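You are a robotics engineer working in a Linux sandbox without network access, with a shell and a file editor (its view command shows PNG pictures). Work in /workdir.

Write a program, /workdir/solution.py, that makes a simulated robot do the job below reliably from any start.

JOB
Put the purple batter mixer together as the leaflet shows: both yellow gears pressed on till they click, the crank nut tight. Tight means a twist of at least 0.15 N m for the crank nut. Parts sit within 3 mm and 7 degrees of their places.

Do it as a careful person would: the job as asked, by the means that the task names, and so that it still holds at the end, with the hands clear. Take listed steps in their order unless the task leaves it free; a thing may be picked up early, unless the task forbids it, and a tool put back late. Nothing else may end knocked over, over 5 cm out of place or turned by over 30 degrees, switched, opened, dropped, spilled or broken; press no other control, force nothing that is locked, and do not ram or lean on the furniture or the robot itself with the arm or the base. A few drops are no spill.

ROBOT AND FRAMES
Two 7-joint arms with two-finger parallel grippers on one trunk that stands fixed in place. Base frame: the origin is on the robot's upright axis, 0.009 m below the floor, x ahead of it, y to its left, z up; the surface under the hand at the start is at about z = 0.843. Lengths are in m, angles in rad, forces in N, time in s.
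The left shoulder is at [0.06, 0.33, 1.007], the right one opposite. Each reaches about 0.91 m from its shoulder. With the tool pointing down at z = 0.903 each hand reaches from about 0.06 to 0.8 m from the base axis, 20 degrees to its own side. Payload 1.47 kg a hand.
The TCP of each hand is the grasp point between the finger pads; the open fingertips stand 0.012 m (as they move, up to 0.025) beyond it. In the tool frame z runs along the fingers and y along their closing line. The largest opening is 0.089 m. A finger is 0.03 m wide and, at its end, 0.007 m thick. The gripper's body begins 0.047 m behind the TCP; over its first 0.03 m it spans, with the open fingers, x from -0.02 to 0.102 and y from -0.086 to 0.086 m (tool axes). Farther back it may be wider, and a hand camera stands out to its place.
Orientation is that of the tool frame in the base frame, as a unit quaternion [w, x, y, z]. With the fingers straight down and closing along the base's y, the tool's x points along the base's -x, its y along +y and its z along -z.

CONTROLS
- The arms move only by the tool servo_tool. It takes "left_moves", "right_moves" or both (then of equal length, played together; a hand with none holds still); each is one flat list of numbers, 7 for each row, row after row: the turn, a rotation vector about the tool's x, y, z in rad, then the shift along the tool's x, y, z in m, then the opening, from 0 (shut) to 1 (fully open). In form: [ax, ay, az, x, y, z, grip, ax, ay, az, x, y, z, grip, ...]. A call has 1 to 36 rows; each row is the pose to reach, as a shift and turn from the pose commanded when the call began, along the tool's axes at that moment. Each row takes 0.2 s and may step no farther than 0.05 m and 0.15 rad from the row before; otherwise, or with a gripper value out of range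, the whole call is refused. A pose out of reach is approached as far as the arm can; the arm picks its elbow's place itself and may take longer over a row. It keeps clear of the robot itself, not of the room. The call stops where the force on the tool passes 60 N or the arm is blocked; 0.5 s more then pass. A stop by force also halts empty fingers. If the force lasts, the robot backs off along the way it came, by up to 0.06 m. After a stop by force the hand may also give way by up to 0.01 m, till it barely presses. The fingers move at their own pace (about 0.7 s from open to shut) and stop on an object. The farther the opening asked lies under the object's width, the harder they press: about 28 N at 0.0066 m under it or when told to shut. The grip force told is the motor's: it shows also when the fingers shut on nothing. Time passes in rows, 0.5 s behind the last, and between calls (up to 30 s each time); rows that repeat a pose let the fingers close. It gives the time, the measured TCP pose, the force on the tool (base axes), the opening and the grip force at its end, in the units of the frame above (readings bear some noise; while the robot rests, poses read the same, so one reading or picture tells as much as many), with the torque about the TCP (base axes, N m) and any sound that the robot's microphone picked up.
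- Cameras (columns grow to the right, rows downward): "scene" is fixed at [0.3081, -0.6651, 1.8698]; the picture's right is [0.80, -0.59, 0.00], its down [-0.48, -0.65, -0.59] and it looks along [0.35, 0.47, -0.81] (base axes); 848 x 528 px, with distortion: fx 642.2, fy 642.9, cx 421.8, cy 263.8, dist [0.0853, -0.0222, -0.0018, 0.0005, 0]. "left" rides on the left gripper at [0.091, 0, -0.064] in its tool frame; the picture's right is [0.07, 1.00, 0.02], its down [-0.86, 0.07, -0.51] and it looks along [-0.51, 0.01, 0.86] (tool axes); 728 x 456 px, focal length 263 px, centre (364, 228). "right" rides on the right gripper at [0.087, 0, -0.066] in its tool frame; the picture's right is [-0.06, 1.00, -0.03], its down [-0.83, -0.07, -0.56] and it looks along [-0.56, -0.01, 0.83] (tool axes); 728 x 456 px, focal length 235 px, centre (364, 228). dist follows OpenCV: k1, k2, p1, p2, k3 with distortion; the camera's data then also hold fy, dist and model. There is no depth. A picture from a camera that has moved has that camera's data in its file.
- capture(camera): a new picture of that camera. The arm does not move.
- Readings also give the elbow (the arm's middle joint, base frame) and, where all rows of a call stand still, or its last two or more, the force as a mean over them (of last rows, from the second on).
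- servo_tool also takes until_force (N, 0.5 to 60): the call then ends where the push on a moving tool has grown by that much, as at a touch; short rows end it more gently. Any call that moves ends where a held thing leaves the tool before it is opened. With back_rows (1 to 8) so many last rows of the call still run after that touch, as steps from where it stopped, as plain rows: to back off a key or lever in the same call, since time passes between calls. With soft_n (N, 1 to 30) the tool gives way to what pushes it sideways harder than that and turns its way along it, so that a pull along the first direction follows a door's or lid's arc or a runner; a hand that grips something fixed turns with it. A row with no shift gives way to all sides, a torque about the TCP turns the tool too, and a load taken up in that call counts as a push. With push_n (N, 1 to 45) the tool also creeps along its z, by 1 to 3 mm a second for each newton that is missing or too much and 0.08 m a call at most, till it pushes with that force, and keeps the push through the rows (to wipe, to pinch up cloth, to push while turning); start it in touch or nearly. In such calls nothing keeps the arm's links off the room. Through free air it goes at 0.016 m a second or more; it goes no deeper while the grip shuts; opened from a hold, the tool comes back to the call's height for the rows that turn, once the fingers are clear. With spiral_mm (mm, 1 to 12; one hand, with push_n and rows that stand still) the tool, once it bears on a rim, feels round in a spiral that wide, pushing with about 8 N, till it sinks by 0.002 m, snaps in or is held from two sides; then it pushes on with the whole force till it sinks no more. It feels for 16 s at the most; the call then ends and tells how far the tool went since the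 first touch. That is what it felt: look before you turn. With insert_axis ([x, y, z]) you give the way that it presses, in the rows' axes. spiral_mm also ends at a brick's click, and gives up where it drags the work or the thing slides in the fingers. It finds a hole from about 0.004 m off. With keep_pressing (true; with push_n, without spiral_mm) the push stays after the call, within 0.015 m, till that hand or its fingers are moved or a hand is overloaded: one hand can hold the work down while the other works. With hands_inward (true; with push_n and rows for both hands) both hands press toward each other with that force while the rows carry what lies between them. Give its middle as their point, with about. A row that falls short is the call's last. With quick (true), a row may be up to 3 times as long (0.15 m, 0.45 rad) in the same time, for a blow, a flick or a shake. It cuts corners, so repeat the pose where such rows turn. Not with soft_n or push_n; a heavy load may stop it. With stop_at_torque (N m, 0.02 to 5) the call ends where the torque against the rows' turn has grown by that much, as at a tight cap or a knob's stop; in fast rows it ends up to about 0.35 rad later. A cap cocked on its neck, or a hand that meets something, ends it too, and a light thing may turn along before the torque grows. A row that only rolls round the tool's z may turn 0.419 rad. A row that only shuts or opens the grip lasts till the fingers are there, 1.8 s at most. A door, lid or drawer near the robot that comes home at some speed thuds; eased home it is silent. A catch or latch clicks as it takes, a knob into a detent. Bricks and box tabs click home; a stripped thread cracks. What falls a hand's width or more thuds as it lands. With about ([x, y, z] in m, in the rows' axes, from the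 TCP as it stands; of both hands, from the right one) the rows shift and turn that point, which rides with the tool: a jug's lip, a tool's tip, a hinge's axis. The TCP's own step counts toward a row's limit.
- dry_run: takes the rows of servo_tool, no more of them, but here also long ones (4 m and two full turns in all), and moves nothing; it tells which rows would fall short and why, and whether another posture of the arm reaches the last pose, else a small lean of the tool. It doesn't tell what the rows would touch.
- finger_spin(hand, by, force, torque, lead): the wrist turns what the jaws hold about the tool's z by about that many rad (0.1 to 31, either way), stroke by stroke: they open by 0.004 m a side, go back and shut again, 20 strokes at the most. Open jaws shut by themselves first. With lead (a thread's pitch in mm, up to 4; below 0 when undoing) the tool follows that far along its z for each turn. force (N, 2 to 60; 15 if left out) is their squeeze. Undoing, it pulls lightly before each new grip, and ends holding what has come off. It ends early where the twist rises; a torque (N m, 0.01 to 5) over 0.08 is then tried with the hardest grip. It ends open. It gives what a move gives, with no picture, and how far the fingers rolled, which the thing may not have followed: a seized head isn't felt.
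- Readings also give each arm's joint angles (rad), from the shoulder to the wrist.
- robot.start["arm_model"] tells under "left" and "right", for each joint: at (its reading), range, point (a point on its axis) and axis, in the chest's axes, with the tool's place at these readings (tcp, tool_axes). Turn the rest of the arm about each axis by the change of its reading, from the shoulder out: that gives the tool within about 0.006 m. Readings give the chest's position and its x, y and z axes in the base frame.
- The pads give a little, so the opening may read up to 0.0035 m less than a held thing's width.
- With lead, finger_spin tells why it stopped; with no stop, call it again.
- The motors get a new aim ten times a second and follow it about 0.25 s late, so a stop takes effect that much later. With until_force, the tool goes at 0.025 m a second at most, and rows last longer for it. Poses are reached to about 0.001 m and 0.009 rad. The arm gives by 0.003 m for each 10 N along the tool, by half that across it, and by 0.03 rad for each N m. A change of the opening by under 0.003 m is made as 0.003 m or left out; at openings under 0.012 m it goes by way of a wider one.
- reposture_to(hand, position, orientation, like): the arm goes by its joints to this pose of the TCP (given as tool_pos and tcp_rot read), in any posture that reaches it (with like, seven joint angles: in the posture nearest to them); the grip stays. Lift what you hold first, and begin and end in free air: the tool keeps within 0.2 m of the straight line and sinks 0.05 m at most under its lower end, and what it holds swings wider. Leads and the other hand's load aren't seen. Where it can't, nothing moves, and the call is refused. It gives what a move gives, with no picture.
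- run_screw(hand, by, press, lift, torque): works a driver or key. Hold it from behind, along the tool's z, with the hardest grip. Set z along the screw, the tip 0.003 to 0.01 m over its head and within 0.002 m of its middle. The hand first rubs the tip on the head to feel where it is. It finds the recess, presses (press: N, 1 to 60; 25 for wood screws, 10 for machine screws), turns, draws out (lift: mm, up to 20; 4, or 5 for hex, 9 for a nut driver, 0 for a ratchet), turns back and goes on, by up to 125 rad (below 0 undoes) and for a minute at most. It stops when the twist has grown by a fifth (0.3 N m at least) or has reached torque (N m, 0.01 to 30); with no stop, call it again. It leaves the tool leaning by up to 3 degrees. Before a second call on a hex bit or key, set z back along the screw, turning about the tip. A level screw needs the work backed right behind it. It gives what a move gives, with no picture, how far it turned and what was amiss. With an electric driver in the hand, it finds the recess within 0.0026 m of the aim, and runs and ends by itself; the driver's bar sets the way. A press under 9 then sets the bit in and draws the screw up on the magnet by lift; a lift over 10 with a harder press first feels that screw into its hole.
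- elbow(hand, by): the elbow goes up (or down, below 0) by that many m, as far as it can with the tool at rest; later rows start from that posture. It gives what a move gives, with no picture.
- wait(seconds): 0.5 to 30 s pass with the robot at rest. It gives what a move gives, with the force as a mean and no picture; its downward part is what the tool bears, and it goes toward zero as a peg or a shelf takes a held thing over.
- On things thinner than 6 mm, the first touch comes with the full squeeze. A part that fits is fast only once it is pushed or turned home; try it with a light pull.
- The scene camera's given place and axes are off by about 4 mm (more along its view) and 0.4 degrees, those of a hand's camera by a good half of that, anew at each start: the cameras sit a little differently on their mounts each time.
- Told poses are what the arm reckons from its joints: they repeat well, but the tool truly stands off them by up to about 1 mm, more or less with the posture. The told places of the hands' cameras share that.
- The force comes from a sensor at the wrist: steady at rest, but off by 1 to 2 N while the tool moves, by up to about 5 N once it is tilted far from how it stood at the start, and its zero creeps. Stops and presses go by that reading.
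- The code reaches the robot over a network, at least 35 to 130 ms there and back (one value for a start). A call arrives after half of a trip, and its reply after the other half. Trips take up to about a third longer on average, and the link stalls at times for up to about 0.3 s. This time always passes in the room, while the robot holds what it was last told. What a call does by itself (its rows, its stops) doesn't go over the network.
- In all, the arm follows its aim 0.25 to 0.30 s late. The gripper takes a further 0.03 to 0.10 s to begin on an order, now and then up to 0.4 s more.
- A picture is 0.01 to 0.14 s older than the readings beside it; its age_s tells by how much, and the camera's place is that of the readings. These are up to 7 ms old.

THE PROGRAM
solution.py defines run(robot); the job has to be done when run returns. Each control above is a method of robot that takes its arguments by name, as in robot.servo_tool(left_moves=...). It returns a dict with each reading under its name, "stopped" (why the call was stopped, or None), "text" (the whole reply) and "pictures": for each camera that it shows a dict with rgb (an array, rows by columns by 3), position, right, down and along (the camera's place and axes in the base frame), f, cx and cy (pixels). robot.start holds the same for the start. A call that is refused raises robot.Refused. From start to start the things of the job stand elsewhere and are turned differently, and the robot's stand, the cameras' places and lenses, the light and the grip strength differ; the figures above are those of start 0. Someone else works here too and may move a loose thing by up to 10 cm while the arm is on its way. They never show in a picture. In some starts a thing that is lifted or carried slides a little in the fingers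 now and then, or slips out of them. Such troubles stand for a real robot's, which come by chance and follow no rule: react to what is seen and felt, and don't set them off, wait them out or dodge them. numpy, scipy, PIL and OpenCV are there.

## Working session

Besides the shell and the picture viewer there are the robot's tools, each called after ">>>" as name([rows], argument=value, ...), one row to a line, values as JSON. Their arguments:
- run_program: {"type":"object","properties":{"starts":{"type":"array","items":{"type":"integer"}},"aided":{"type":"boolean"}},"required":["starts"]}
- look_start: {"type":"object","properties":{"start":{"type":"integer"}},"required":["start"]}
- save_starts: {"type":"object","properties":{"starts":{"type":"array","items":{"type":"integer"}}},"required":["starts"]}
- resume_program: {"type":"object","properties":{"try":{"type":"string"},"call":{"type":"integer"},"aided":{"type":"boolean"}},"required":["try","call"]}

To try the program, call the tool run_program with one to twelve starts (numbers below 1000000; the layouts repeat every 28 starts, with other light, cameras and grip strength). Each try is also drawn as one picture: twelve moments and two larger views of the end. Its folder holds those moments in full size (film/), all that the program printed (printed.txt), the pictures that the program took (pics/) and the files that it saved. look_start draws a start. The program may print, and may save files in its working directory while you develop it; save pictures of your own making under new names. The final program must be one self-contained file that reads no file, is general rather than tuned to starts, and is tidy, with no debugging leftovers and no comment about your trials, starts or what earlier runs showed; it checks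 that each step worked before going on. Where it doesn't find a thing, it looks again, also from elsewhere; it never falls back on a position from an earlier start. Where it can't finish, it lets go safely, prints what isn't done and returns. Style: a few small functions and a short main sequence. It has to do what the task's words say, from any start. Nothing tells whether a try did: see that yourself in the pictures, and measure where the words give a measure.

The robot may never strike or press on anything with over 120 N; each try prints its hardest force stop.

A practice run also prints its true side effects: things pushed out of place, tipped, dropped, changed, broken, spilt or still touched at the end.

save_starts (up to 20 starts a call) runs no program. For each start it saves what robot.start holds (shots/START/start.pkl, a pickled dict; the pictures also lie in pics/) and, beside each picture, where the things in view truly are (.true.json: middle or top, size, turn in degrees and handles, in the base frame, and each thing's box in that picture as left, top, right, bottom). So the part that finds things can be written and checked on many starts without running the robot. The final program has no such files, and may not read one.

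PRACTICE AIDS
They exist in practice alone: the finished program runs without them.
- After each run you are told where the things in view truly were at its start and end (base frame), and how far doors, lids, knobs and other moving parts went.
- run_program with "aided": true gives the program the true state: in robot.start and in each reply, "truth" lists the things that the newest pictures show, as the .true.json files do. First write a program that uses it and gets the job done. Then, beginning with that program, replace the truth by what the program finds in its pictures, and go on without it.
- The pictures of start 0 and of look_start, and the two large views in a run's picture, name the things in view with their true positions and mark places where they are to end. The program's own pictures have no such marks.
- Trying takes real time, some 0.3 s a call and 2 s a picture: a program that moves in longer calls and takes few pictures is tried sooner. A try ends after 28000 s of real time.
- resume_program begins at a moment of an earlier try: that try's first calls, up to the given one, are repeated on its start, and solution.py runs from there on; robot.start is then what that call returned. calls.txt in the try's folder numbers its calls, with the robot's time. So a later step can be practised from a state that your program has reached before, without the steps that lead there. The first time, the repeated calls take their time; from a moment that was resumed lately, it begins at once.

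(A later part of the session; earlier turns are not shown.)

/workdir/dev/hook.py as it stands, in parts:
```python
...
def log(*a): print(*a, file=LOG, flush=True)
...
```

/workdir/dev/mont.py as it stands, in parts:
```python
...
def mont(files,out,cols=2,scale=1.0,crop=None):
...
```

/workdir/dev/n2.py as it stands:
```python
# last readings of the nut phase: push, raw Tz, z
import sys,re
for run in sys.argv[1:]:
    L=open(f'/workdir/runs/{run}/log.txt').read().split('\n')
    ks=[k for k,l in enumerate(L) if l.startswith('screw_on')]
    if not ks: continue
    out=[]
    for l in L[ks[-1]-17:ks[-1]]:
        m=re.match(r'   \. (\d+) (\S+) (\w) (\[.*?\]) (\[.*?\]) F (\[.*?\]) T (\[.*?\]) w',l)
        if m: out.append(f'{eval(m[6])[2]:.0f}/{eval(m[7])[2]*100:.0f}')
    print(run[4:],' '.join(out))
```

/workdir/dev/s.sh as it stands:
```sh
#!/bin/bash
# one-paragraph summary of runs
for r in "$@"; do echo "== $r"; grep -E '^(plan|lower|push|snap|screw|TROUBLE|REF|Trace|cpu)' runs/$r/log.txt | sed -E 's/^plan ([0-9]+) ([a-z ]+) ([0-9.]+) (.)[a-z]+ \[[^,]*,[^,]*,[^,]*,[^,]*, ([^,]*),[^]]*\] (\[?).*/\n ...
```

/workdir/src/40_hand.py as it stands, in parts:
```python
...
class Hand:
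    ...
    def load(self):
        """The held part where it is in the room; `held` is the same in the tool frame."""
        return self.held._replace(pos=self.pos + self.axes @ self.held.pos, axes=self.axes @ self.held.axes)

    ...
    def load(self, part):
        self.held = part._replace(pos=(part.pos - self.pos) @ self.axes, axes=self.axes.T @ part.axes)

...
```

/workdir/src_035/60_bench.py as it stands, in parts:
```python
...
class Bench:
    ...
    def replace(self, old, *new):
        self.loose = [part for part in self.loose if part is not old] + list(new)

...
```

>>> run_program(starts=[102,103,104,105,106,107,108,109,110,111,112,113])

```text
start 102: the program ran to its end; ended at 1523 s after 797 calls; force stops 0; side effects: none; picture: runs/036_start102/film.png
truly, at the start (base frame, m): mixer bowl middle [0.496, -0.091, 0.743], turned -62.0 degrees; wire beater middle [0.748, 0.155, 0.711], turned -110.0 degrees; wire beater middle [0.512, 0.129, 0.711], turned 121.0 degrees; mixer lid middle [0.774, -0.247, 0.73], turned -82.0 degrees; drive gear middle [0.608, 0.24, 0.716], turned 162.0 degrees; mixer crank middle [0.706, -0.051, 0.714], turned -166.0 degrees; small gear middle [0.692, 0.306, 0.706], turned -21.0 degrees; small gear middle [0.656, 0.133, 0.706], turned -16.0 degrees; crank nut middle [0.697, -0.412, 0.704], turned 112.0 degrees; plastic beaker middle [0.556, -0.337, 0.766], turned 31.0 degrees; beater holder middle [0.568, 0.068, 0.711], turned -100.0 degrees
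truly, at the end (base frame, m): mixer bowl middle [0.497, -0.09, 0.743], turned -63.0 degrees; wire beater middle [0.514, -0.124, 0.759], turned 80.0 degrees; mixer lid middle [0.496, -0.09, 0.817], turned -62.0 degrees; drive gear middle [0.497, -0.09, 0.818], turned 26.0 degrees; mixer crank middle [0.51, -0.117, 0.839], turned -64.0 degrees; small gear middle [0.514, -0.124, 0.808], turned -136.0 degrees; small gear middle [0.479, -0.056, 0.808], turned -63.0 degrees; crank nut middle [0.496, -0.09, 0.846], turned -25.0 degrees; plastic beaker middle [0.556, -0.337, 0.766], turned 31.0 degrees
Looking again, since the part slipped out of the fingers.
The nut holds a twist of 0.33 N m.
The mixer is put together.

start 103: the program ran to its end; ended at 1502 s after 725 calls; force stops 0; side effects: none; picture: runs/036_start103/film.png
truly, at the start (base frame, m): mixer bowl middle [0.495, 0.014, 0.749], turned -92.0 degrees; wire beater middle [0.739, 0.236, 0.725], turned -64.0 degrees; wire beater middle [0.559, 0.338, 0.721], turned -122.0 degrees; mixer lid middle [0.552, -0.194, 0.738], turned -72.0 degrees; drive gear middle [0.709, -0.065, 0.725], turned 16.0 degrees; mixer crank middle [0.617, 0.207, 0.723], turned -65.0 degrees; small gear middle [0.642, 0.07, 0.716], turned 27.0 degrees; small gear middle [0.379, 0.254, 0.716], turned -127.0 degrees; crank nut middle [0.815, -0.08, 0.714], turned 59.0 degrees; plastic beaker middle [0.485, -0.449, 0.77], turned -140.0 degrees; beater holder middle [0.693, 0.275, 0.721], turned -59.0 degrees
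truly, at the end (base frame, m): mixer bowl middle [0.499, 0.018, 0.749], turned -91.0 degrees; wire beater middle [0.498, -0.016, 0.764], turned 7.0 degrees; wire beater middle [0.499, 0.051, 0.764], turned -176.0 degrees; mixer lid middle [0.499, 0.017, 0.816], turned -90.0 degrees; drive gear middle [0.498, 0.017, 0.817], turned 87.0 degrees; mixer crank middle [0.499, 0.044, 0.835], turned 87.0 degrees; small gear middle [0.499, 0.051, 0.808], turned -86.0 degrees; small gear middle [0.498, -0.016, 0.808], turned 57.0 degrees; crank nut middle [0.499, 0.017, 0.842], turned 98.0 degrees; plastic beaker middle [0.485, -0.449, 0.77], turned -140.0 degrees
The nut holds a twist of 0.28 N m.
The mixer is put together.

start 104: the program ran to its end; ended at 1759 s after 877 calls; force stops 0; side effects: none; picture: runs/036_start104/film.png
truly, at the start (base frame, m): mixer bowl middle [0.386, -0.046, 0.699], turned 150.0 degrees; wire beater middle [0.725, 0.1, 0.667], turned 122.0 degrees; wire beater middle [0.578, 0.252, 0.667], turned -85.0 degrees; mixer lid middle [0.596, -0.287, 0.687], turned -86.0 degrees; drive gear middle [0.681, -0.044, 0.673], turned 48.0 degrees; mixer crank middle [0.438, 0.117, 0.671], turned -65.0 degrees; small gear middle [0.688, -0.171, 0.664], turned 112.0 degrees; small gear middle [0.69, 0.149, 0.664], turned -64.0 degrees; crank nut middle [0.729, 0.229, 0.662], turned 117.0 degrees; beater holder middle [0.577, 0.138, 0.668], turned -137.0 degrees; tall jar middle [0.827, -0.394, 0.735], turned -57.0 degrees; plastic beaker middle [0.724, 0.413, 0.716], turned 158.0 degrees; batter mixer leaflet middle [0.866, -0.027, 0.769], turned -92.0 degrees
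truly, at the end (base frame, m): mixer bowl middle [0.38, -0.059, 0.699], turned 127.0 degrees; mixer lid middle [0.379, -0.058, 0.771], turned -54.0 degrees; drive gear middle [0.379, -0.057, 0.772], turned 34.0 degrees; mixer crank middle [0.394, -0.079, 0.792], turned -56.0 degrees; small gear middle [0.356, -0.032, 0.763], turned -147.0 degrees; small gear middle [0.399, -0.085, 0.763], turned -87.0 degrees; crank nut middle [0.379, -0.058, 0.8], turned -9.0 degrees; plastic beaker middle [0.724, 0.413, 0.716], turned 158.0 degrees
Looking again, since the beater doesn't go home.
Looking again, since the drive gear doesn't find its way in.
The nut holds a twist of 0.28 N m.
The mixer is put together.

start 105: the program ran to its end; ended at 1299 s after 643 calls; force stops 0; side effects: none; picture: runs/036_start105/film.png
truly, at the start (base frame, m): mixer bowl middle [0.584, 0.1, 0.892], turned 82.0 degrees; wire beater middle [0.551, 0.37, 0.916], turned -93.0 degrees; wire beater middle [0.672, 0.335, 0.904], turned 173.0 degrees; mixer lid middle [0.465, -0.202, 0.88], turned 31.0 degrees; drive gear middle [0.664, 0.21, 0.865], turned -58.0 degrees; mixer crank middle [0.733, 0.079, 0.863], turned -71.0 degrees; small gear middle [0.456, 0.124, 0.855], turned 165.0 degrees; small gear middle [0.438, -0.04, 0.855], turned -83.0 degrees; crank nut middle [0.726, -0.328, 0.853], turned 23.0 degrees; plastic bottle middle [0.695, -0.165, 0.944], turned 61.0 degrees; beater holder middle [0.554, 0.363, 0.86], turned -127.0 degrees
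truly, at the end (base frame, m): mixer bowl middle [0.584, 0.099, 0.892], turned 82.0 degrees; mixer lid middle [0.584, 0.099, 0.968], turned 84.0 degrees; drive gear middle [0.584, 0.099, 0.969], turned 171.0 degrees; mixer crank middle [0.589, 0.129, 0.99], turned 81.0 degrees; small gear middle [0.58, 0.062, 0.959], turned -24.0 degrees; small gear middle [0.589, 0.136, 0.959], turned 162.0 degrees; crank nut middle [0.584, 0.099, 0.998], turned -125.0 degrees; tumbler middle [0.442, -0.44, 0.892], turned -88.0 degrees; beater holder middle [0.554, 0.363, 0.86], turned -127.0 degrees
The nut holds a twist of 0.27 N m.
The mixer is put together.

start 106: the program ran to its end; ended at 1618 s after 782 calls; force stops 0; side effects: none; picture: runs/036_start106/film.png
truly, at the start (base frame, m): mixer bowl middle [0.464, 0.083, 0.775], turned 157.0 degrees; wire beater middle [0.658, 0.362, 0.743], turned 61.0 degrees; wire beater middle [0.723, 0.428, 0.743], turned -4.0 degrees; mixer lid middle [0.676, -0.061, 0.764], turned 106.0 degrees; drive gear middle [0.754, -0.203, 0.749], turned -87.0 degrees; mixer crank middle [0.649, 0.111, 0.748], turned -76.0 degrees; small gear middle [0.567, 0.427, 0.74], turned 36.0 degrees; small gear middle [0.801, 0.227, 0.74], turned -93.0 degrees; crank nut middle [0.841, 0.093, 0.738], turned 45.0 degrees; plastic beaker middle [0.498, 0.28, 0.793], turned 107.0 degrees; beater holder middle [0.669, 0.27, 0.745], turned -47.0 degrees
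truly, at the end (base frame, m): mixer bowl middle [0.466, 0.08, 0.775], turned 155.0 degrees; mixer lid middle [0.467, 0.079, 0.847], turned -19.0 degrees; drive gear middle [0.467, 0.079, 0.848], turned -23.0 degrees; mixer crank middle [0.443, 0.089, 0.867], turned 157.0 degrees; small gear middle [0.497, 0.069, 0.838], turned 59.0 degrees; small gear middle [0.437, 0.089, 0.838], turned -87.0 degrees; crank nut middle [0.467, 0.079, 0.875], turned -160.0 degrees; plastic beaker middle [0.498, 0.28, 0.793], turned 107.0 degrees
Looking again, since the fingers didn't get the small gear.
The nut holds a twist of 0.20 N m.
The mixer is put together.

start 107: the program ran to its end; ended at 1639 s after 834 calls; force stops 0; side effects: none; picture: runs/036_start107/film.png
truly, at the start (base frame, m): mixer bowl middle [0.493, -0.084, 0.847], turned -24.0 degrees; wire beater middle [0.653, 0.249, 0.858], turned -97.0 degrees; wire beater middle [0.773, -0.114, 0.858], turned -68.0 degrees; mixer lid middle [0.564, -0.429, 0.834], turned -62.0 degrees; drive gear middle [0.515, 0.079, 0.82], turned 110.0 degrees; mixer crank middle [0.827, -0.389, 0.818], turned 29.0 degrees; small gear middle [0.654, 0.374, 0.81], turned 63.0 degrees; small gear middle [0.567, 0.109, 0.81], turned -80.0 degrees; crank nut middle [0.581, -0.281, 0.808], turned 120.0 degrees; tumbler middle [0.504, 0.297, 0.848], turned -33.0 degrees; beater holder middle [0.65, 0.113, 0.815], turned -107.0 degrees
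truly, at the end (base frame, m): mixer bowl middle [0.5, -0.083, 0.847], turned -26.0 degrees; wire beater middle [0.467, -0.067, 0.863], turned 105.0 degrees; wire beater middle [0.532, -0.099, 0.863], turned -76.0 degrees; mixer lid middle [0.5, -0.082, 0.921], turned -27.0 degrees; drive gear middle [0.5, -0.082, 0.922], turned -27.0 degrees; mixer crank middle [0.526, -0.095, 0.943], turned -27.0 degrees; small gear middle [0.532, -0.099, 0.912], turned -60.0 degrees; small gear middle [0.467, -0.067, 0.912], turned 120.0 degrees; crank nut middle [0.5, -0.082, 0.95], turned -20.0 degrees; tumbler middle [0.489, 0.293, 0.848], turned -37.0 degrees
Looking again, since the part slipped out of the fingers.
Looking again, since the beater isn't to be seen.
Looking again, since the part slipped out of the fingers.
The nut holds a twist of 0.38 N m.
The mixer is put together.

start 108: the program ran to its end; ended at 1379 s after 678 calls; force stops 0; side effects: none; picture: runs/036_start108/film.png
truly, at the start (base frame, m): mixer bowl middle [0.595, -0.208, 0.729], turned -105.0 degrees; wire beater middle [0.49, -0.026, 0.701], turned 169.0 degrees; wire beater middle [0.52, 0.03, 0.701], turned 172.0 degrees; mixer lid middle [0.452, -0.417, 0.718], turned -79.0 degrees; drive gear middle [0.611, 0.134, 0.705], turned 57.0 degrees; mixer crank middle [0.607, -0.368, 0.704], turned -33.0 degrees; small gear middle [0.586, -0.438, 0.697], turned 5.0 degrees; small gear middle [0.384, 0.046, 0.697], turned 11.0 degrees; crank nut middle [0.727, -0.045, 0.695], turned -60.0 degrees; flour cup middle [0.356, -0.575, 0.735], turned -82.0 degrees; coffee crock middle [0.507, 0.318, 0.769], turned -99.0 degrees; beater holder middle [0.607, 0.02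, 0.701], turned -93.0 degrees
truly, at the end (base frame, m): mixer bowl middle [0.595, -0.208, 0.729], turned -105.0 degrees; mixer lid middle [0.594, -0.208, 0.793], turned -105.0 degrees; drive gear middle [0.594, -0.208, 0.794], turned -17.0 degrees; mixer crank middle [0.601, -0.183, 0.812], turned 73.0 degrees; small gear middle [0.603, -0.176, 0.786], turned 34.0 degrees; small gear middle [0.586, -0.24, 0.786], turned -25.0 degrees; crank nut middle [0.594, -0.208, 0.819], turned 65.0 degrees; flour cup middle [0.356, -0.575, 0.735], turned -82.0 degrees; coffee crock middle [0.507, 0.318, 0.769], turned -99.0 degrees
The nut holds a twist of 0.26 N m.
The mixer is put together.

start 109: the program ran to its end; ended at 1186 s after 608 calls; force stops 0; side effects: none; picture: runs/036_start109/film.png
truly, at the start (base frame, m): mixer bowl middle [0.451, -0.112, 0.744], turned 3.0 degrees; wire beater middle [0.579, 0.096, 0.724], turned 69.0 degrees; wire beater middle [0.435, 0.121, 0.716], turned -94.0 degrees; mixer lid middle [0.525, -0.393, 0.732], turned -103.0 degrees; drive gear middle [0.461, 0.302, 0.719], turned -26.0 degrees; mixer crank middle [0.707, -0.3, 0.717], turned 44.0 degrees; small gear middle [0.544, 0.227, 0.709], turned -50.0 degrees; small gear middle [0.744, -0.118, 0.709], turned -112.0 degrees; crank nut middle [0.78, 0.134, 0.708], turned -92.0 degrees; tumbler middle [0.478, 0.5, 0.748], turned -18.0 degrees; tumbler middle [0.662, 0.292, 0.748], turned 159.0 degrees; beater holder middle [0.648, 0.099, 0.714], turned -149.0 degrees
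truly, at the end (base frame, m): mixer bowl middle [0.454, -0.113, 0.744], turned 2.0 degrees; mixer lid middle [0.453, -0.112, 0.813], turned -179.0 degrees; drive gear middle [0.452, -0.113, 0.814], turned 89.0 degrees; mixer crank middle [0.421, -0.113, 0.833], turned 179.0 degrees; small gear middle [0.493, -0.112, 0.805], turned -107.0 degrees; small gear middle [0.414, -0.112, 0.805], turned -3.0 degrees; crank nut middle [0.453, -0.112, 0.84], turned -74.0 degrees; tumbler middle [0.662, 0.292, 0.748], turned 159.0 degrees
The nut holds a twist of 0.30 N m.
The mixer is put together.

start 110: the program ran to its end; ended at 2053 s after 1073 calls; force stops 0; side effects: none; picture: runs/036_start110/film.png
truly, at the start (base frame, m): mixer bowl middle [0.562, -0.037, 0.853], turned 16.0 degrees; wire beater middle [0.657, 0.332, 0.865], turned 144.0 degrees; wire beater middle [0.727, 0.103, 0.865], turned 50.0 degrees; mixer lid middle [0.451, -0.271, 0.841], turned 110.0 degrees; drive gear middle [0.468, 0.205, 0.826], turned 8.0 degrees; mixer crank middle [0.784, -0.066, 0.824], turned 131.0 degrees; small gear middle [0.736, 0.212, 0.816], turned 77.0 degrees; small gear middle [0.748, -0.276, 0.816], turned 48.0 degrees; crank nut middle [0.768, 0.384, 0.814], turned -7.0 degrees; beater holder middle [0.588, 0.239, 0.821], turned -74.0 degrees
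truly, at the end (base frame, m): mixer bowl middle [0.562, -0.038, 0.853], turned 15.0 degrees; mixer lid middle [0.562, -0.039, 0.929], turned 15.0 degrees; drive gear middle [0.561, -0.038, 0.93], turned 103.0 degrees; mixer crank middle [0.591, -0.031, 0.951], turned 13.0 degrees; small gear middle [0.526, -0.048, 0.92], turned -126.0 degrees; small gear middle [0.598, -0.029, 0.92], turned 127.0 degrees; crank nut middle [0.562, -0.039, 0.959], turned 162.0 degrees; tall jar middle [0.665, 0.528, 0.898], turned -163.0 degrees; flour cup middle [0.655, -0.402, 0.858], turned -52.0 degrees; beater holder middle [0.588, 0.239, 0.821], turned -74.0 degrees
Looking again, since the part slipped out of the fingers.
Looking again, since the crank isn't to be seen.
Looking again, since no hand can get at the crank.
Looking again, since the fingers didn't get the crank.
The nut holds a twist of 0.36 N m.
The mixer is put together.

start 111: the program ran to its end; ended at 1979 s after 1066 calls; force stops 0; side effects: none; picture: runs/036_start111/film.png
truly, at the start (base frame, m): mixer bowl middle [0.661, -0.221, 0.755], turned -14.0 degrees; wire beater middle [0.501, -0.085, 0.723], turned 53.0 degrees; wire beater middle [0.442, -0.201, 0.723], turned -168.0 degrees; mixer lid middle [0.582, -0.396, 0.743], turned -99.0 degrees; drive gear middle [0.752, 0.113, 0.728], turned -105.0 degrees; mixer crank middle [0.729, -0.414, 0.726], turned 176.0 degrees; small gear middle [0.629, 0.09, 0.719], turned 115.0 degrees; small gear middle [0.604, -0.535, 0.719], turned -128.0 degrees; crank nut middle [0.7, -0.042, 0.717], turned 149.0 degrees; beater holder middle [0.629, -0.057, 0.724], turned -70.0 degrees
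truly, at the end (base frame, m): mixer bowl middle [0.663, -0.22, 0.755], turned -17.0 degrees; mixer lid middle [0.662, -0.22, 0.828], turned -15.0 degrees; drive gear middle [0.662, -0.22, 0.829], turned 161.0 degrees; mixer crank middle [0.69, -0.229, 0.849], turned -19.0 degrees; small gear middle [0.628, -0.211, 0.819], turned -152.0 degrees; small gear middle [0.697, -0.23, 0.819], turned 164.0 degrees; crank nut middle [0.662, -0.22, 0.857], turned 121.0 degrees; pepper mill middle [0.619, -0.713, 0.823], turned 179.0 degrees
truly, parts that move: fritter box right inner wall turns from 90 (shut) to 0 (open) degrees: -0 at the start, -0 to -0 on the way, -0 at the end
Looking again, since the part slipped out of the fingers.
Looking again, since the fingers didn't get the small gear.
Looking again, since the part slipped out of the fingers.
The nut holds a twist of 0.23 N m.
The mixer is put together.

start 112: the program ran to its end; ended at 1634 s after 790 calls; force stops 0; side effects: none; picture: runs/036_start112/film.png
truly, at the start (base frame, m): mixer bowl middle [0.537, -0.092, 0.89], turned -98.0 degrees; wire beater middle [0.753, 0.279, 0.901], turned -132.0 degrees; wire beater middle [0.674, 0.199, 0.901], turned -123.0 degrees; mixer lid middle [0.763, -0.507, 0.878], turned 47.0 degrees; drive gear middle [0.718, -0.084, 0.863], turned 23.0 degrees; mixer crank middle [0.771, -0.322, 0.861], turned 83.0 degrees; small gear middle [0.57, 0.132, 0.853], turned -53.0 degrees; small gear middle [0.681, -0.178, 0.853], turned 22.0 degrees; crank nut middle [0.486, 0.103, 0.851], turned -93.0 degrees; flour cup middle [0.49, -0.362, 0.895], turned -137.0 degrees
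truly, at the end (base frame, m): mixer bowl middle [0.538, -0.09, 0.89], turned -99.0 degrees; mixer lid middle [0.539, -0.092, 0.965], turned 81.0 degrees; drive gear middle [0.538, -0.092, 0.966], turned 80.0 degrees; mixer crank middle [0.543, -0.062, 0.987], turned 80.0 degrees; small gear middle [0.533, -0.128, 0.956], turned 87.0 degrees; small gear middle [0.544, -0.055, 0.956], turned 89.0 degrees; crank nut middle [0.539, -0.092, 0.995], turned -9.0 degrees; flour cup middle [0.49, -0.362, 0.895], turned -137.0 degrees
Looking again, since the lid doesn't go home.
Looking again, since the fingers didn't get the small gear.
The nut holds a twist of 0.29 N m.
The mixer is put together.

start 113: the program ran to its end; ended at 1256 s after 597 calls; force stops 0; side effects: none; picture: runs/036_start113/film.png
truly, at the start (base frame, m): mixer bowl middle [0.524, -0.106, 0.828], turned -8.0 degrees; wire beater middle [0.787, 0.191, 0.839], turned 111.0 degrees; wire beater middle [0.627, 0.261, 0.839], turned 69.0 degrees; mixer lid middle [0.578, -0.32, 0.815], turned 94.0 degrees; drive gear middle [0.534, 0.161, 0.801], turned -79.0 degrees; mixer crank middle [0.746, -0.276, 0.799], turned 50.0 degrees; small gear middle [0.659, -0.083, 0.791], turned -65.0 degrees; small gear middle [0.514, 0.031, 0.791], turned 77.0 degrees; crank nut middle [0.924, -0.292, 0.789], turned -36.0 degrees; beater holder middle [0.656, 0.109, 0.796], turned -90.0 degrees
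truly, at the end (base frame, m): mixer bowl middle [0.525, -0.107, 0.828], turned -9.0 degrees; mixer lid middle [0.524, -0.106, 0.902], turned 171.0 degrees; drive gear middle [0.524, -0.106, 0.903], turned 168.0 degrees; mixer crank middle [0.495, -0.1, 0.923], turned 168.0 degrees; small gear middle [0.56, -0.112, 0.893], turned -111.0 degrees; small gear middle [0.489, -0.101, 0.893], turned -39.0 degrees; crank nut middle [0.524, -0.106, 0.931], turned -120.0 degrees; pepper mill middle [0.654, 0.468, 0.907], turned -36.0 degrees; sugar shaker middle [0.698, -0.53, 0.846], turned -108.0 degrees
The nut holds a twist of 0.21 N m.
The mixer is put together.
```

```bash
cd /workdir; bash dev/s.sh 036_start104 036_start106 036_start107 036_start112; python3 dev/n2.py 036_start{102..113}; grep -c "heard.*snap" runs/036_*/log.txt | tr '\n' ' '; grep -H "heard" runs/036_*/log.txt | grep -v snap | sed -E 's/runs.036_(start[0-9]*).log.txt: *\. ([0-9]*).*(heard[^'"'"']*).*/\1 \2 \3/'
```

```text
== 036_start104
 122 beater c3.7 r 1.08 lower 0.5 home 0.2 | 164 beater c10.2 l -0.6> | 196 beater c3.1 r 1.0 lower 11.5 TROUBLE 244 the beater doesn't go home | 319 beater c0.9 l 0.0 lower -0.6 home -0.6 | 369 lid c0.3 r 0.0 lower -0.7 home -0.4 | 412 small gear c0.8 l 0.0 lower 1.2 snap_on -2.6 | 460 small gear c0.9 r 0.0 lower -0.7 snap_on -1.7 | 506 drive gear c1.3 r 0.0 TROUBLE 572 the drive gear doesn't find its way in | 652 drive gear c0.6 l 0.0 lower -1.0 home -1.0 | 694 crank c0.7 r 0.0 lower 0.0 home 0.0 | 739 crank nut c2.1 l 0.0 lower 6.0 screw_on -1.7 cpu 195.70594738 
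calibrated 653.8 bowl at [386.0, -46.0,  skew 0.1 skew 0.2 skew 1.1 skew 0.5 
== 036_start106
 106 beater c7.7 l 0.0> | 137 beater c2.1 l 1.08 lower -0.9 home -0.4 | 177 beater c14.7 l 0.3> | 206 beater c2.0 r 1.16 lower 6.8 home 6.7 | 253 lid c0.3 r 0.0 lower -1.5 home -1.5 | 294 small gear c0.6 l 0.0 lower 1.4 snap_on -2.1 | 339 small gear c7.1 l 0.45> TROUBLE 355 the fingers didn't get the small gear | 421 small gear c2.3 l 0.0 lower 1.6 snap_on -1.2 | 468 drive gear c2.9 r 0.0 lower 1.2 home 1.2 | 511 crank c0.6 l 0.0 lower 16.9 home 3.8 | 554 crank nut c9.2 l 0.65> | 584 crank nut c0.7 r 0.0 lower 6.6 screw_on -3.1 cpu 90.27179532800001 
calibrated 730.6 bowl at [464.0, 83.0, 7 skew -3.1 skew -1.2 skew -7.4 skew 0.0 
== 036_start107
 107 beater c0.3 l 0.0 TROUBLE 130 the part slipped out of the fingers | 197 beater c1.5 r 0.85 lower 3.3 home 3.3 TROUBLE 236 the beater isn't to be seen | 300 beater c5.7 l 0.6 | 316 beater c19.3 l 0.8> | 340 beater c3.1 r 1.0 lower 0.0 home -0.0 | 385 lid c0.2 r 0.0 lower -0.9 home -0.9 | 425 small gear c0.7 l 0.0 lower 0.8 snap_on -0.5 | 466 small gear c1.8 r 0.0 lower -0.0 snap_on -1.2 | 513 drive gear c0.7 r 0.0 lower -0.6 home -0.6 | 549 crank c5.1 r 0.45> TROUBLE 569 the part slipped out of the fingers | 628 crank c0.7 r -0.6> | 656 crank c0.7 l 0.12 lower 18.0 home 5.4 | 706 crank nut c0.6 r 0.0 lower 8.9 screw_on 0.8 cpu 167.205379409 
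calibrated 800.0 bowl at [493.0, -84.0,  skew -0.8 skew -1.0 skew 0.3 skew -0.2 
== 036_start112
 111 beater c0.3 l 0.0 lower -1.2 home -1.2 | 151 beater c0.7 l 0.25 lower -0.8 home -0.8 | 190 lid c4.8 r 0.45> | 221 lid c0.7 r 0.0 lower 5.2 TROUBLE 263 the lid doesn't go home TROUBLE 326 the mixer isn't to be seen | 326 lid c0.5 r 0.0 home 0.4 | 346 small gear c0.5 r 0.0 lower 0.7 snap_on -0.9 | 388 small gear c4.5 l 0.0> TROUBLE 407 the fingers didn't get the small gear | 474 small gear c4.6 l 0.0> | 500 small gear c0.7 r 0.0 lower 0.9 snap_on -0.4 | 545 drive gear c8.2 r 0.25> | 569 drive gear c0.8 r 0.0 lower -0.1 home -0.1 | 605 crank c4.8 r 0.25> | 632 crank c0.8 r 0.0 lower -1.0 home -1.0 | 668 crank nut c0.6 r 0.0 lower 5.6 screw_on -0.2 cpu 146.635790661 
calibrated 842.9 bowl at [537.0, -91.0,  skew -0.3 skew 1.0 skew 0.3 skew -1.2 
start102 6/-1 1/-4 -1/-2 -1/-1 -1/-2 -1/-1 10/-2 10/8 -1/-10 4/-5 11/-3 20/2 18/8 18/23 18/31 16/-10 1/-4
start103 1/-2 1/-2 1/-1 10/0 9/-1 8/-1 7/8 9/6 1/-5 4/-3 10/0 20/2 21/19 18/23 19/26 19/-12 1/-1
start104 12/-1 20/-1 19/9 19/9 19/9 18/9 18/9 19/9 18/25 19/22 16/22 20/14 18/15 20/20 18/26 19/-13 1/-2
start105 0/1 0/1 0/0 0/0 10/0 1/0 3/-1 12/-2 20/-4 19/10 19/10 19/11 19/11 19/22 19/27 19/-12 1/0
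start106 15/19 14/19 1/3 -0/2 0/2 -0/1 6/1 14/-1 13/4 0/1 6/0 14/2 14/21 13/23 12/22 12/-5 0/2
start107 8/3 7/4 7/3 1/3 -1/3 -1/1 -1/1 -1/1 10/2 -1/2 3/2 12/2 20/-2 19/23 18/39 18/-3 1/1
start108 0/0 9/-1 17/-2 15/1 1/0 9/0 17/-4 15/14 16/15 15/21 14/23 17/17 17/25 17/23 17/25 16/-2 0/1
start109 -0/-1 0/0 -0/0 9/0 9/1 0/0 3/0 10/-2 20/-3 20/10 19/18 17/24 15/23 20/16 19/30 19/0 0/4
start110 20/23 18/19 18/23 18/20 16/21 20/15 20/15 18/13 18/10 19/8 2/-1 12/0 21/1 21/24 20/40 20/-9 2/1
start111 20/9 20/11 19/11 21/7 20/8 2/-1 2/0 2/0 2/1 2/1 9/1 17/2 17/23 16/25 15/24 15/-7 2/1
start112 9/1 8/1 8/1 8/1 0/0 0/0 0/0 0/0 0/0 9/0 0/0 5/0 11/-1 19/0 19/29 19/-6 2/5
start113 16/24 16/22 14/23 14/22 2/2 0/2 0/4 -0/3 6/3 13/0 12/15 13/19 12/25 11/24 12/25 11/0 2/0
runs/036_start102/log.txt:2 runs/036_start103/log.txt:2 runs/036_start104/log.txt:1 runs/036_start105/log.txt:2 runs/036_start106/log.txt:2 runs/036_start107/log.txt:2 runs/036_start108/log.txt:2 runs/036_start109/log.txt:2 runs/036_start110/log.txt:2 runs/036_start111/log.txt:2 runs/036_start112/log.txt:2 runs/036_start113/log.txt:2 start102 166 heard: thud
start107 130 heard: thud
start107 569 heard: thud
start110 391 heard: thud
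start111 373 heard: thud
```

```bash
cd /workdir && grep -E '^(mixer|calib)' runs/036_start106/log.txt | cut -c1-170; cat dev/q.py
```

```text
calibrated 0.0 bowl at [464.0, 81.0, 776.0] yaw -23 tilt 0 [0.918, 0.939] [[0.2, 0.2, -5.7, 3.1, -3.3, 1.5], [-0.2, 0.1, -3.9, -6.1, -6.3, -0.3]]
calibrated 730.6 bowl at [464.0, 83.0, 775.0] yaw -23 tilt 0 [0.917, 0.937] [[-1.3, -0.4, -4.7, 5.4, -4.0, 1.4], [1.2, 1.3, -2.5, -7.0, -0.2, -2.7]]
mixer [31, 32, 33] bowl at [465.0, 83.0, 775.0] yaw -23 tilt 0 moved 0.9 skew 0.0 0.87
mixer [40, 41, 42] bowl at [464.0, 82.0, 776.0] yaw -24 tilt 0 moved 1.1 skew 0.0 0.92
mixer [46, 47, 48] bowl at [465.0, 81.0, 777.0] yaw -18 tilt 0 moved 2.6 skew 0.0 0.49
mixer [52, 53, 54] bowl at [466.0, 81.0, 776.0] yaw -18 tilt 0 moved 1.6 skew -0.3 0.62
mixer [58, 59, 60, 61, 62, 63, 64, 65, 66, 67, 68, 69, 70, 71, 72, 73] bowl at [466.0, 82.0, 776.0] yaw -20 tilt 0 moved 0.7 skew -2.3 0.55
mixer [77, 78, 79] bowl at [466.0, 82.0, 776.0] yaw -20 tilt 0 moved 0.2 skew -2.2 0.62
mixer [83, 84, 85] bowl at [466.0, 82.0, 776.0] yaw -21 tilt 0 moved 0.3 skew -3.3 0.87
mixer [89, 90, 91] bowl at [465.0, 81.0, 776.0] yaw -21 tilt 0 moved 0.9 skew -3.1 0.87
mixer [98, 99, 100] bowl at [466.0, 80.0, 776.0] yaw -19 tilt 0 moved 1.5 skew -1.2 0.64
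mixer [101, 102, 103] bowl at [466.0, 79.0, 776.0] yaw -25 tilt 0 moved 1.3 skew -7.4 0.58
mixer [104, 105, 106] bowl at [466.0, 79.0, 777.0] yaw -18 tilt 0 moved 1.2 skew 0.0 0.68
import sys,re
a,b=int(sys.argv[2]),int(sys.argv[3]); f=len(sys.argv)>4
for l in open(f'/workdir/runs/{sys.argv[1]}/log.txt'):
    m=re.match(r'   \. (\d+) (\S+) (\w) (\[.*?\]) (\[.*?\]) F (\[.*?\]) T (\[.*?\]) w (\S+) q (\[.*?\]) e (\S+) (.*)',l)
    if m and a<=int(m[1])<=b:
        j=lambda s,n:','.join(f'{x:.{n}f}' for x in eval(s))
        print(m[1],m[3],j(m[4],int(f)),j(m[5],2),*(('F',j(m[6],0),'T',j(m[7],2),'w',m[8]) if f else ('q',j(m[9],1),m[10][:4])),m[11].replace('; the commanded pose is now the measured one','').replace(' hand out of reach, approached as far as the arm can','')[:130])
```

```bash
cd /workdir && python3 dev/q.py 036_start106 232 256 f; grep -E "^held" runs/036_start106/log.txt | cut -c1-200 | head -3; python3 dev/mont.py 3 1 0 runs/036_start106/fits/0{42,46,47,48}.png runs/036_start106/fits/{104,105}.png 2>&1 | tail -1; cat dev/mont.py
```

```text
232 r 563.8,-240.9,1001.4 -0.40,-0.59,0.00 F 0,0,-0 T -0.06,0.02,0.05 w 11.5 ['right: row 1']
233 r 449.8,-70.8,1001.9 -0.40,-0.23,0.00 F 0,0,-1 T 0.01,0.06,0.02 w 11.5 
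234 r 374.2,19.5,1001.5 -0.41,-0.60,-0.00 F 0,0,-1 T -0.03,0.05,0.04 w 11.5 
235 r 450.9,105.1,950.5 -0.41,-0.60,-0.00 F 0,0,-0 T -0.03,0.03,0.03 w 11.5 
236 r 450.9,105.1,950.8 -0.41,-0.60,-0.00 F 0,0,-0 T -0.04,0.04,0.03 w 11.5 
238 r 451.8,33.4,952.6 -0.41,-0.60,-0.01 F 0,0,-1 T -0.04,0.09,0.05 w 11.5 
239 r 451.9,33.5,952.4 -0.41,-0.60,-0.00 F 0,0,-1 T -0.02,0.08,0.04 w 11.5 
241 r 452.9,87.4,952.6 -0.41,-0.60,-0.00 F 0,0,-1 T -0.04,0.02,0.04 w 11.5 
242 r 453.4,87.5,941.7 -0.41,-0.60,-0.00 F 0,0,-0 T -0.01,0.03,0.02 w 11.5 
243 r 453.3,87.3,941.3 -0.41,-0.60,-0.00 F 0,0,-1 T 0.00,0.05,0.03 w 11.5 
245 r 453.0,87.7,941.1 -0.40,-0.60,-0.00 F 0,0,-0 T 0.00,0.04,0.03 w 11.5 
246 r 453.0,87.8,941.6 -0.40,-0.60,-0.00 F 0,0,-1 T -0.06,0.03,0.04 w 11.5 ['right: row 1']
247 r 453.1,87.6,849.7 -0.40,-0.60,-0.00 F 1,-0,-0 T 0.02,0.06,0.00 w 11.5 
248 r 452.4,87.3,839.1 -0.40,-0.60,-0.00 F 0,0,-0 T -0.02,0.02,0.01 w 11.5 
249 r 452.9,87.7,822.8 -0.40,-0.60,-0.00 F 0,0,0 T -0.05,0.02,0.05 w 11.5 ["stopped in row 15 (right hand): the force on the tool changed by as much as was asked; the commanded pose now lies on the row's 
250 r 453.0,88.1,822.5 -0.40,-0.59,-0.01 F -0,0,2 T -0.17,-0.05,0.09 w 11.5 
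251 r 453.0,87.8,822.7 -0.40,-0.60,-0.00 F 0,0,0 T -0.07,-0.02,0.04 w 11.5 
252 r 453.3,87.9,822.5 -0.40,-0.59,-0.00 F 0,0,2 T -0.06,-0.09,0.03 w 25.2 
253 r 452.8,87.3,892.8 -0.40,-0.60,-0.00 F 0,0,-0 T -0.05,0.02,0.04 w 25.2 
254 r 434.9,68.9,930.1 -0.40,-0.60,-0.00 F 0,0,-0 T 0.00,0.04,0.01 w 25.2 
255 r 627.5,-137.4,929.9 1.96,0.00,-0.00 F 0,0,-0 T -0.04,0.03,0.01 w 25.2 
256 r 654.5,-128.2,857.3 1.96,0.00,-0.00 F 0,0,-0 T 0.00,0.02,0.00 w 25.2 
held 33 beater at [493.0, 70.0, 890.0] yaw 155 tilt 0 slid [0.1, -0.1, 0.1] [15.8, 0.1, 19.2] 0.63
held 42 beater at [435.0, 95.0, 916.0] yaw -69 tilt 0 slid [-0.3, 0.2, -0.4] [7.3, -1.0, 10.5] 0.73
held 48 lid at [464.0, 82.0, 895.0] yaw -24 tilt 0 slid [0.0, 0.2, -0.8] [-0.0, 0.7, 10.8] 0.72
IndexError: list index out of range
import sys,cv2,numpy as np
def mont(files,out,cols=2,scale=1.0,crop=None):
    ims=[]
    for f in files:
        im=cv2.imread(f) if isinstance(f,str) else f
        if crop: im=im[crop[1]:crop[3],crop[0]:crop[2]]
        im=cv2.resize(im,None,fx=scale,fy=scale,interpolation=cv2.INTER_CUBIC if scale>1 else cv2.INTER_AREA)
        if isinstance(f,str): cv2.putText(im,f.split('/')[-1][:-4],(5,18),0,0.6,(0,0,255),2)
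        ims.append(im)
    h=max(i.shape[0] for i in ims); w=max(i.shape[1] for i in ims)
    rows=(len(ims)+cols-1)//cols
    M=np.zeros((rows*h,cols*w,3),np.uint8)
    for k,i in enumerate(ims): M[(k//cols)*h:(k//cols)*h+i.shape[0],(k%cols)*w:(k%cols)*w+i.shape[1]]=i
    cv2.imwrite(out,M)
if __name__=='__main__':
    a=sys.argv[1:]
    crop=[int(x) for x in a[2].split(',')] if a[2]!='-' else None
    mont(a[3:],'/workdir/tmp/v.png',int(a[0]),float(a[1]),crop)
```

```bash
cd /workdir && grep -n "^lower\|^snap" runs/036_start104/log.txt | head -8; python3 dev/q.py 036_start104 440 458 f; python3 dev/q.py 036_start104 490 504 f
```

```text
154:lower 160 [0.4, 0.3, 0.5]
229:lower 236 [0.6, 0.2, 11.5]
350:lower 365 [-0.4, -0.7, -0.6]
393:lower 408 [0.8, 0.6, -0.7]
436:lower 451 [0.1, -0.2, 1.2]
444:snap_on 458 [0.3, -0.6, -2.6]
480:lower 495 [0.3, 0.1, -0.7]
490:snap_on 504 [0.1, 0.0, -1.7]
441 l 348.7,-67.3,865.8 -0.94,-0.00,0.00 F -0,0,0 T -0.01,-0.05,0.00 w 14.0 
442 l 348.9,-67.2,865.9 -0.94,-0.00,0.00 F -0,0,0 T 0.01,-0.06,0.00 w 14.0 
444 l 401.3,-81.6,865.5 -0.94,-0.01,0.00 F -1,-0,0 T 0.01,-0.10,0.01 w 14.0 
445 l 401.5,-82.4,855.7 -0.94,-0.00,0.00 F 0,0,0 T -0.01,-0.01,0.01 w 14.0 
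446 l 401.2,-82.3,855.7 -0.94,-0.00,0.00 F 0,0,0 T 0.00,-0.01,0.01 w 14.0 
448 l 401.3,-82.3,855.7 -0.95,-0.00,0.00 F -0,0,0 T 0.01,-0.06,0.00 w 14.0 
449 l 400.7,-82.6,820.7 -0.95,-0.00,0.00 F -0,-0,0 T 0.05,-0.08,0.01 w 14.0 
450 l 401.0,-82.5,809.5 -0.95,-0.01,0.00 F -0,0,0 T 0.00,-0.08,0.01 w 14.0 
451 l 401.2,-82.8,789.5 -0.95,-0.00,0.00 F 0,-0,1 T 0.01,-0.02,0.01 w 14.0 ["stopped in row 17 (left hand): the force on the tool changed by as much as was asked; the commanded pose now lies on the row's l
452 l 402.1,-84.6,789.1 -0.95,0.00,0.00 F -1,1,11 T 0.07,0.04,0.00 w 14.0 
453 l 402.3,-84.0,789.1 -0.95,0.01,0.00 F -1,0,17 T 0.07,0.04,0.01 w 14.0 
454 l 402.2,-84.0,789.0 -0.95,0.01,0.00 F -1,0,22 T 0.05,0.02,-0.01 w 14.0 
455 l 402.0,-84.1,788.8 -0.95,0.02,0.01 F -1,0,29 T 0.08,0.01,-0.01 w 14.0 
456 l 402.5,-82.6,788.6 -0.95,0.03,0.00 F -0,-0,34 T 0.05,-0.02,0.00 w 14.0 
457 l 400.3,-81.5,785.3 -0.95,0.03,0.00 F -2,2,40 T 0.07,0.07,0.02 w 14.0 ['heard: snap']
458 l 401.3,-83.0,785.7 -0.95,0.00,0.00 F 1,-1,2 T -0.14,-0.17,0.00 w 14.0 
490 r 358.6,-31.6,855.3 2.51,-0.01,-0.00 F 0,0,0 T -0.05,0.08,-0.01 w 14.9 
492 r 357.3,-31.8,855.3 2.50,-0.01,-0.00 F 0,0,0 T -0.02,0.07,0.01 w 14.9 
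493 r 357.1,-31.6,819.5 2.50,-0.01,0.00 F 0,0,0 T -0.05,0.08,0.00 w 14.9 
494 r 357.2,-31.5,809.1 2.50,-0.01,0.00 F 0,0,0 T -0.05,0.07,-0.01 w 14.9 
495 r 357.9,-31.7,786.9 2.50,-0.00,0.00 F 0,0,0 T -0.05,0.08,0.00 w 14.9 ["stopped in row 18 (right hand): the force on the tool changed by as much as was asked; the commanded pose now lies on the row's 
496 r 358.9,-30.9,787.0 2.50,-0.01,0.00 F -2,-2,11 T -0.10,0.16,0.01 w 14.9 
497 r 358.8,-30.9,786.9 2.50,-0.00,-0.01 F -1,-2,18 T -0.12,0.22,0.01 w 14.9 
498 r 358.7,-31.0,786.9 2.50,-0.01,-0.01 F -0,-2,23 T -0.15,0.18,0.01 w 14.9 
499 r 358.6,-31.0,786.8 2.50,-0.01,-0.02 F 0,-1,28 T -0.11,0.17,0.01 w 14.9 
500 r 358.5,-31.1,786.7 2.50,-0.01,-0.03 F 1,0,34 T -0.09,0.11,0.00 w 14.9 
501 r 358.0,-31.0,785.9 2.50,-0.01,-0.03 F 2,-0,39 T -0.15,0.15,0.02 w 14.9 
502 r 357.9,-31.1,785.9 2.50,-0.01,-0.03 F 2,0,44 T -0.20,0.17,0.01 w 14.9 
503 r 357.9,-31.1,785.8 2.50,-0.02,-0.04 F 3,1,45 T -0.18,0.19,0.01 w 14.9 
504 r 357.7,-31.8,785.9 2.50,-0.00,0.00 F 0,0,0 T -0.02,0.06,-0.01 w 14.9 
```

```bash
cd /workdir && python3 - <<'E'
import pickle,cv2,numpy as np,sys
sys.path.insert(0,'dev')
from mont import mont
S,F,C,B=pickle.load(open('runs/036_start106/views.pkl','rb'))
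ims=[]
for n in (42,46,47,48):
    ims.append(cv2.resize(cv2.imread(f'runs/036_start106/fits/{n:03d}.png'),None,fx=1.6,fy=1.6))
mont(ims,'tmp/v.png',2)
E
python3 - <<'E'
import re,glob
for f in sorted(glob.glob('/workdir/runs/03[2356]_*/log.txt')):
    prev=None; out=[]
    for l in open(f):
        m=re.match(r'   \. (\d+) (\S+) (\w) (\[.*?\]) (\[.*?\]) F (\[.*?\])',l)
        if m:
            z=eval(m[4])[2]
            if 'heard: snap' in l or 'click' in l: out.append(f'{z-prev:.1f}@{eval(m[6])[2]:.0f}')
            prev=z
    print(f.split('/')[-2][4:].replace('start',''),*out,end=' | ')
E
```

```text
11 -1.1@34 -0.7@28 | 3 -1.6@11 -1.3@12 | 4 -1.1@12 -1.3@11 | 5 -0.6@18 -2.3@28 | 7 -1.0@23 -0.7@22 | 9 -0.8@18 -1.1@23 | 13 -1.2@27 -1.2@24 | 17 -1.4@11 -1.4@12 | 18 -1.3@29 -1.0@16 | 19 -1.0@33 -1.2@22 | 22 -0.6@22 -1.0@16 | 23 -0.6@40 -0.9@33 | 26 -0.7@40 -1.3@28 | 27 -1.0@34 -2.1@23 | 100 -1.3@33 -0.3@40 | 101 -1.4@12 -1.5@11 | 102 -0.8@39 -1.6@24 | 103 -1.1@35 -1.5@32 | 104 -3.3@40 | 105 -0.9@23 -1.0@18 | 106 -0.8@40 -1.0@39 | 107 -1.6@12 -1.2@12 | 108 -1.0@29 -0.8@28 | 109 -1.0@23 -2.0@22 | 110 -0.8@40 -0.7@39 | 111 -1.2@22 -1.1@23 | 112 -0.8@40 -1.0@24 | 113 -2.0@22 -1.2@23 | 
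```

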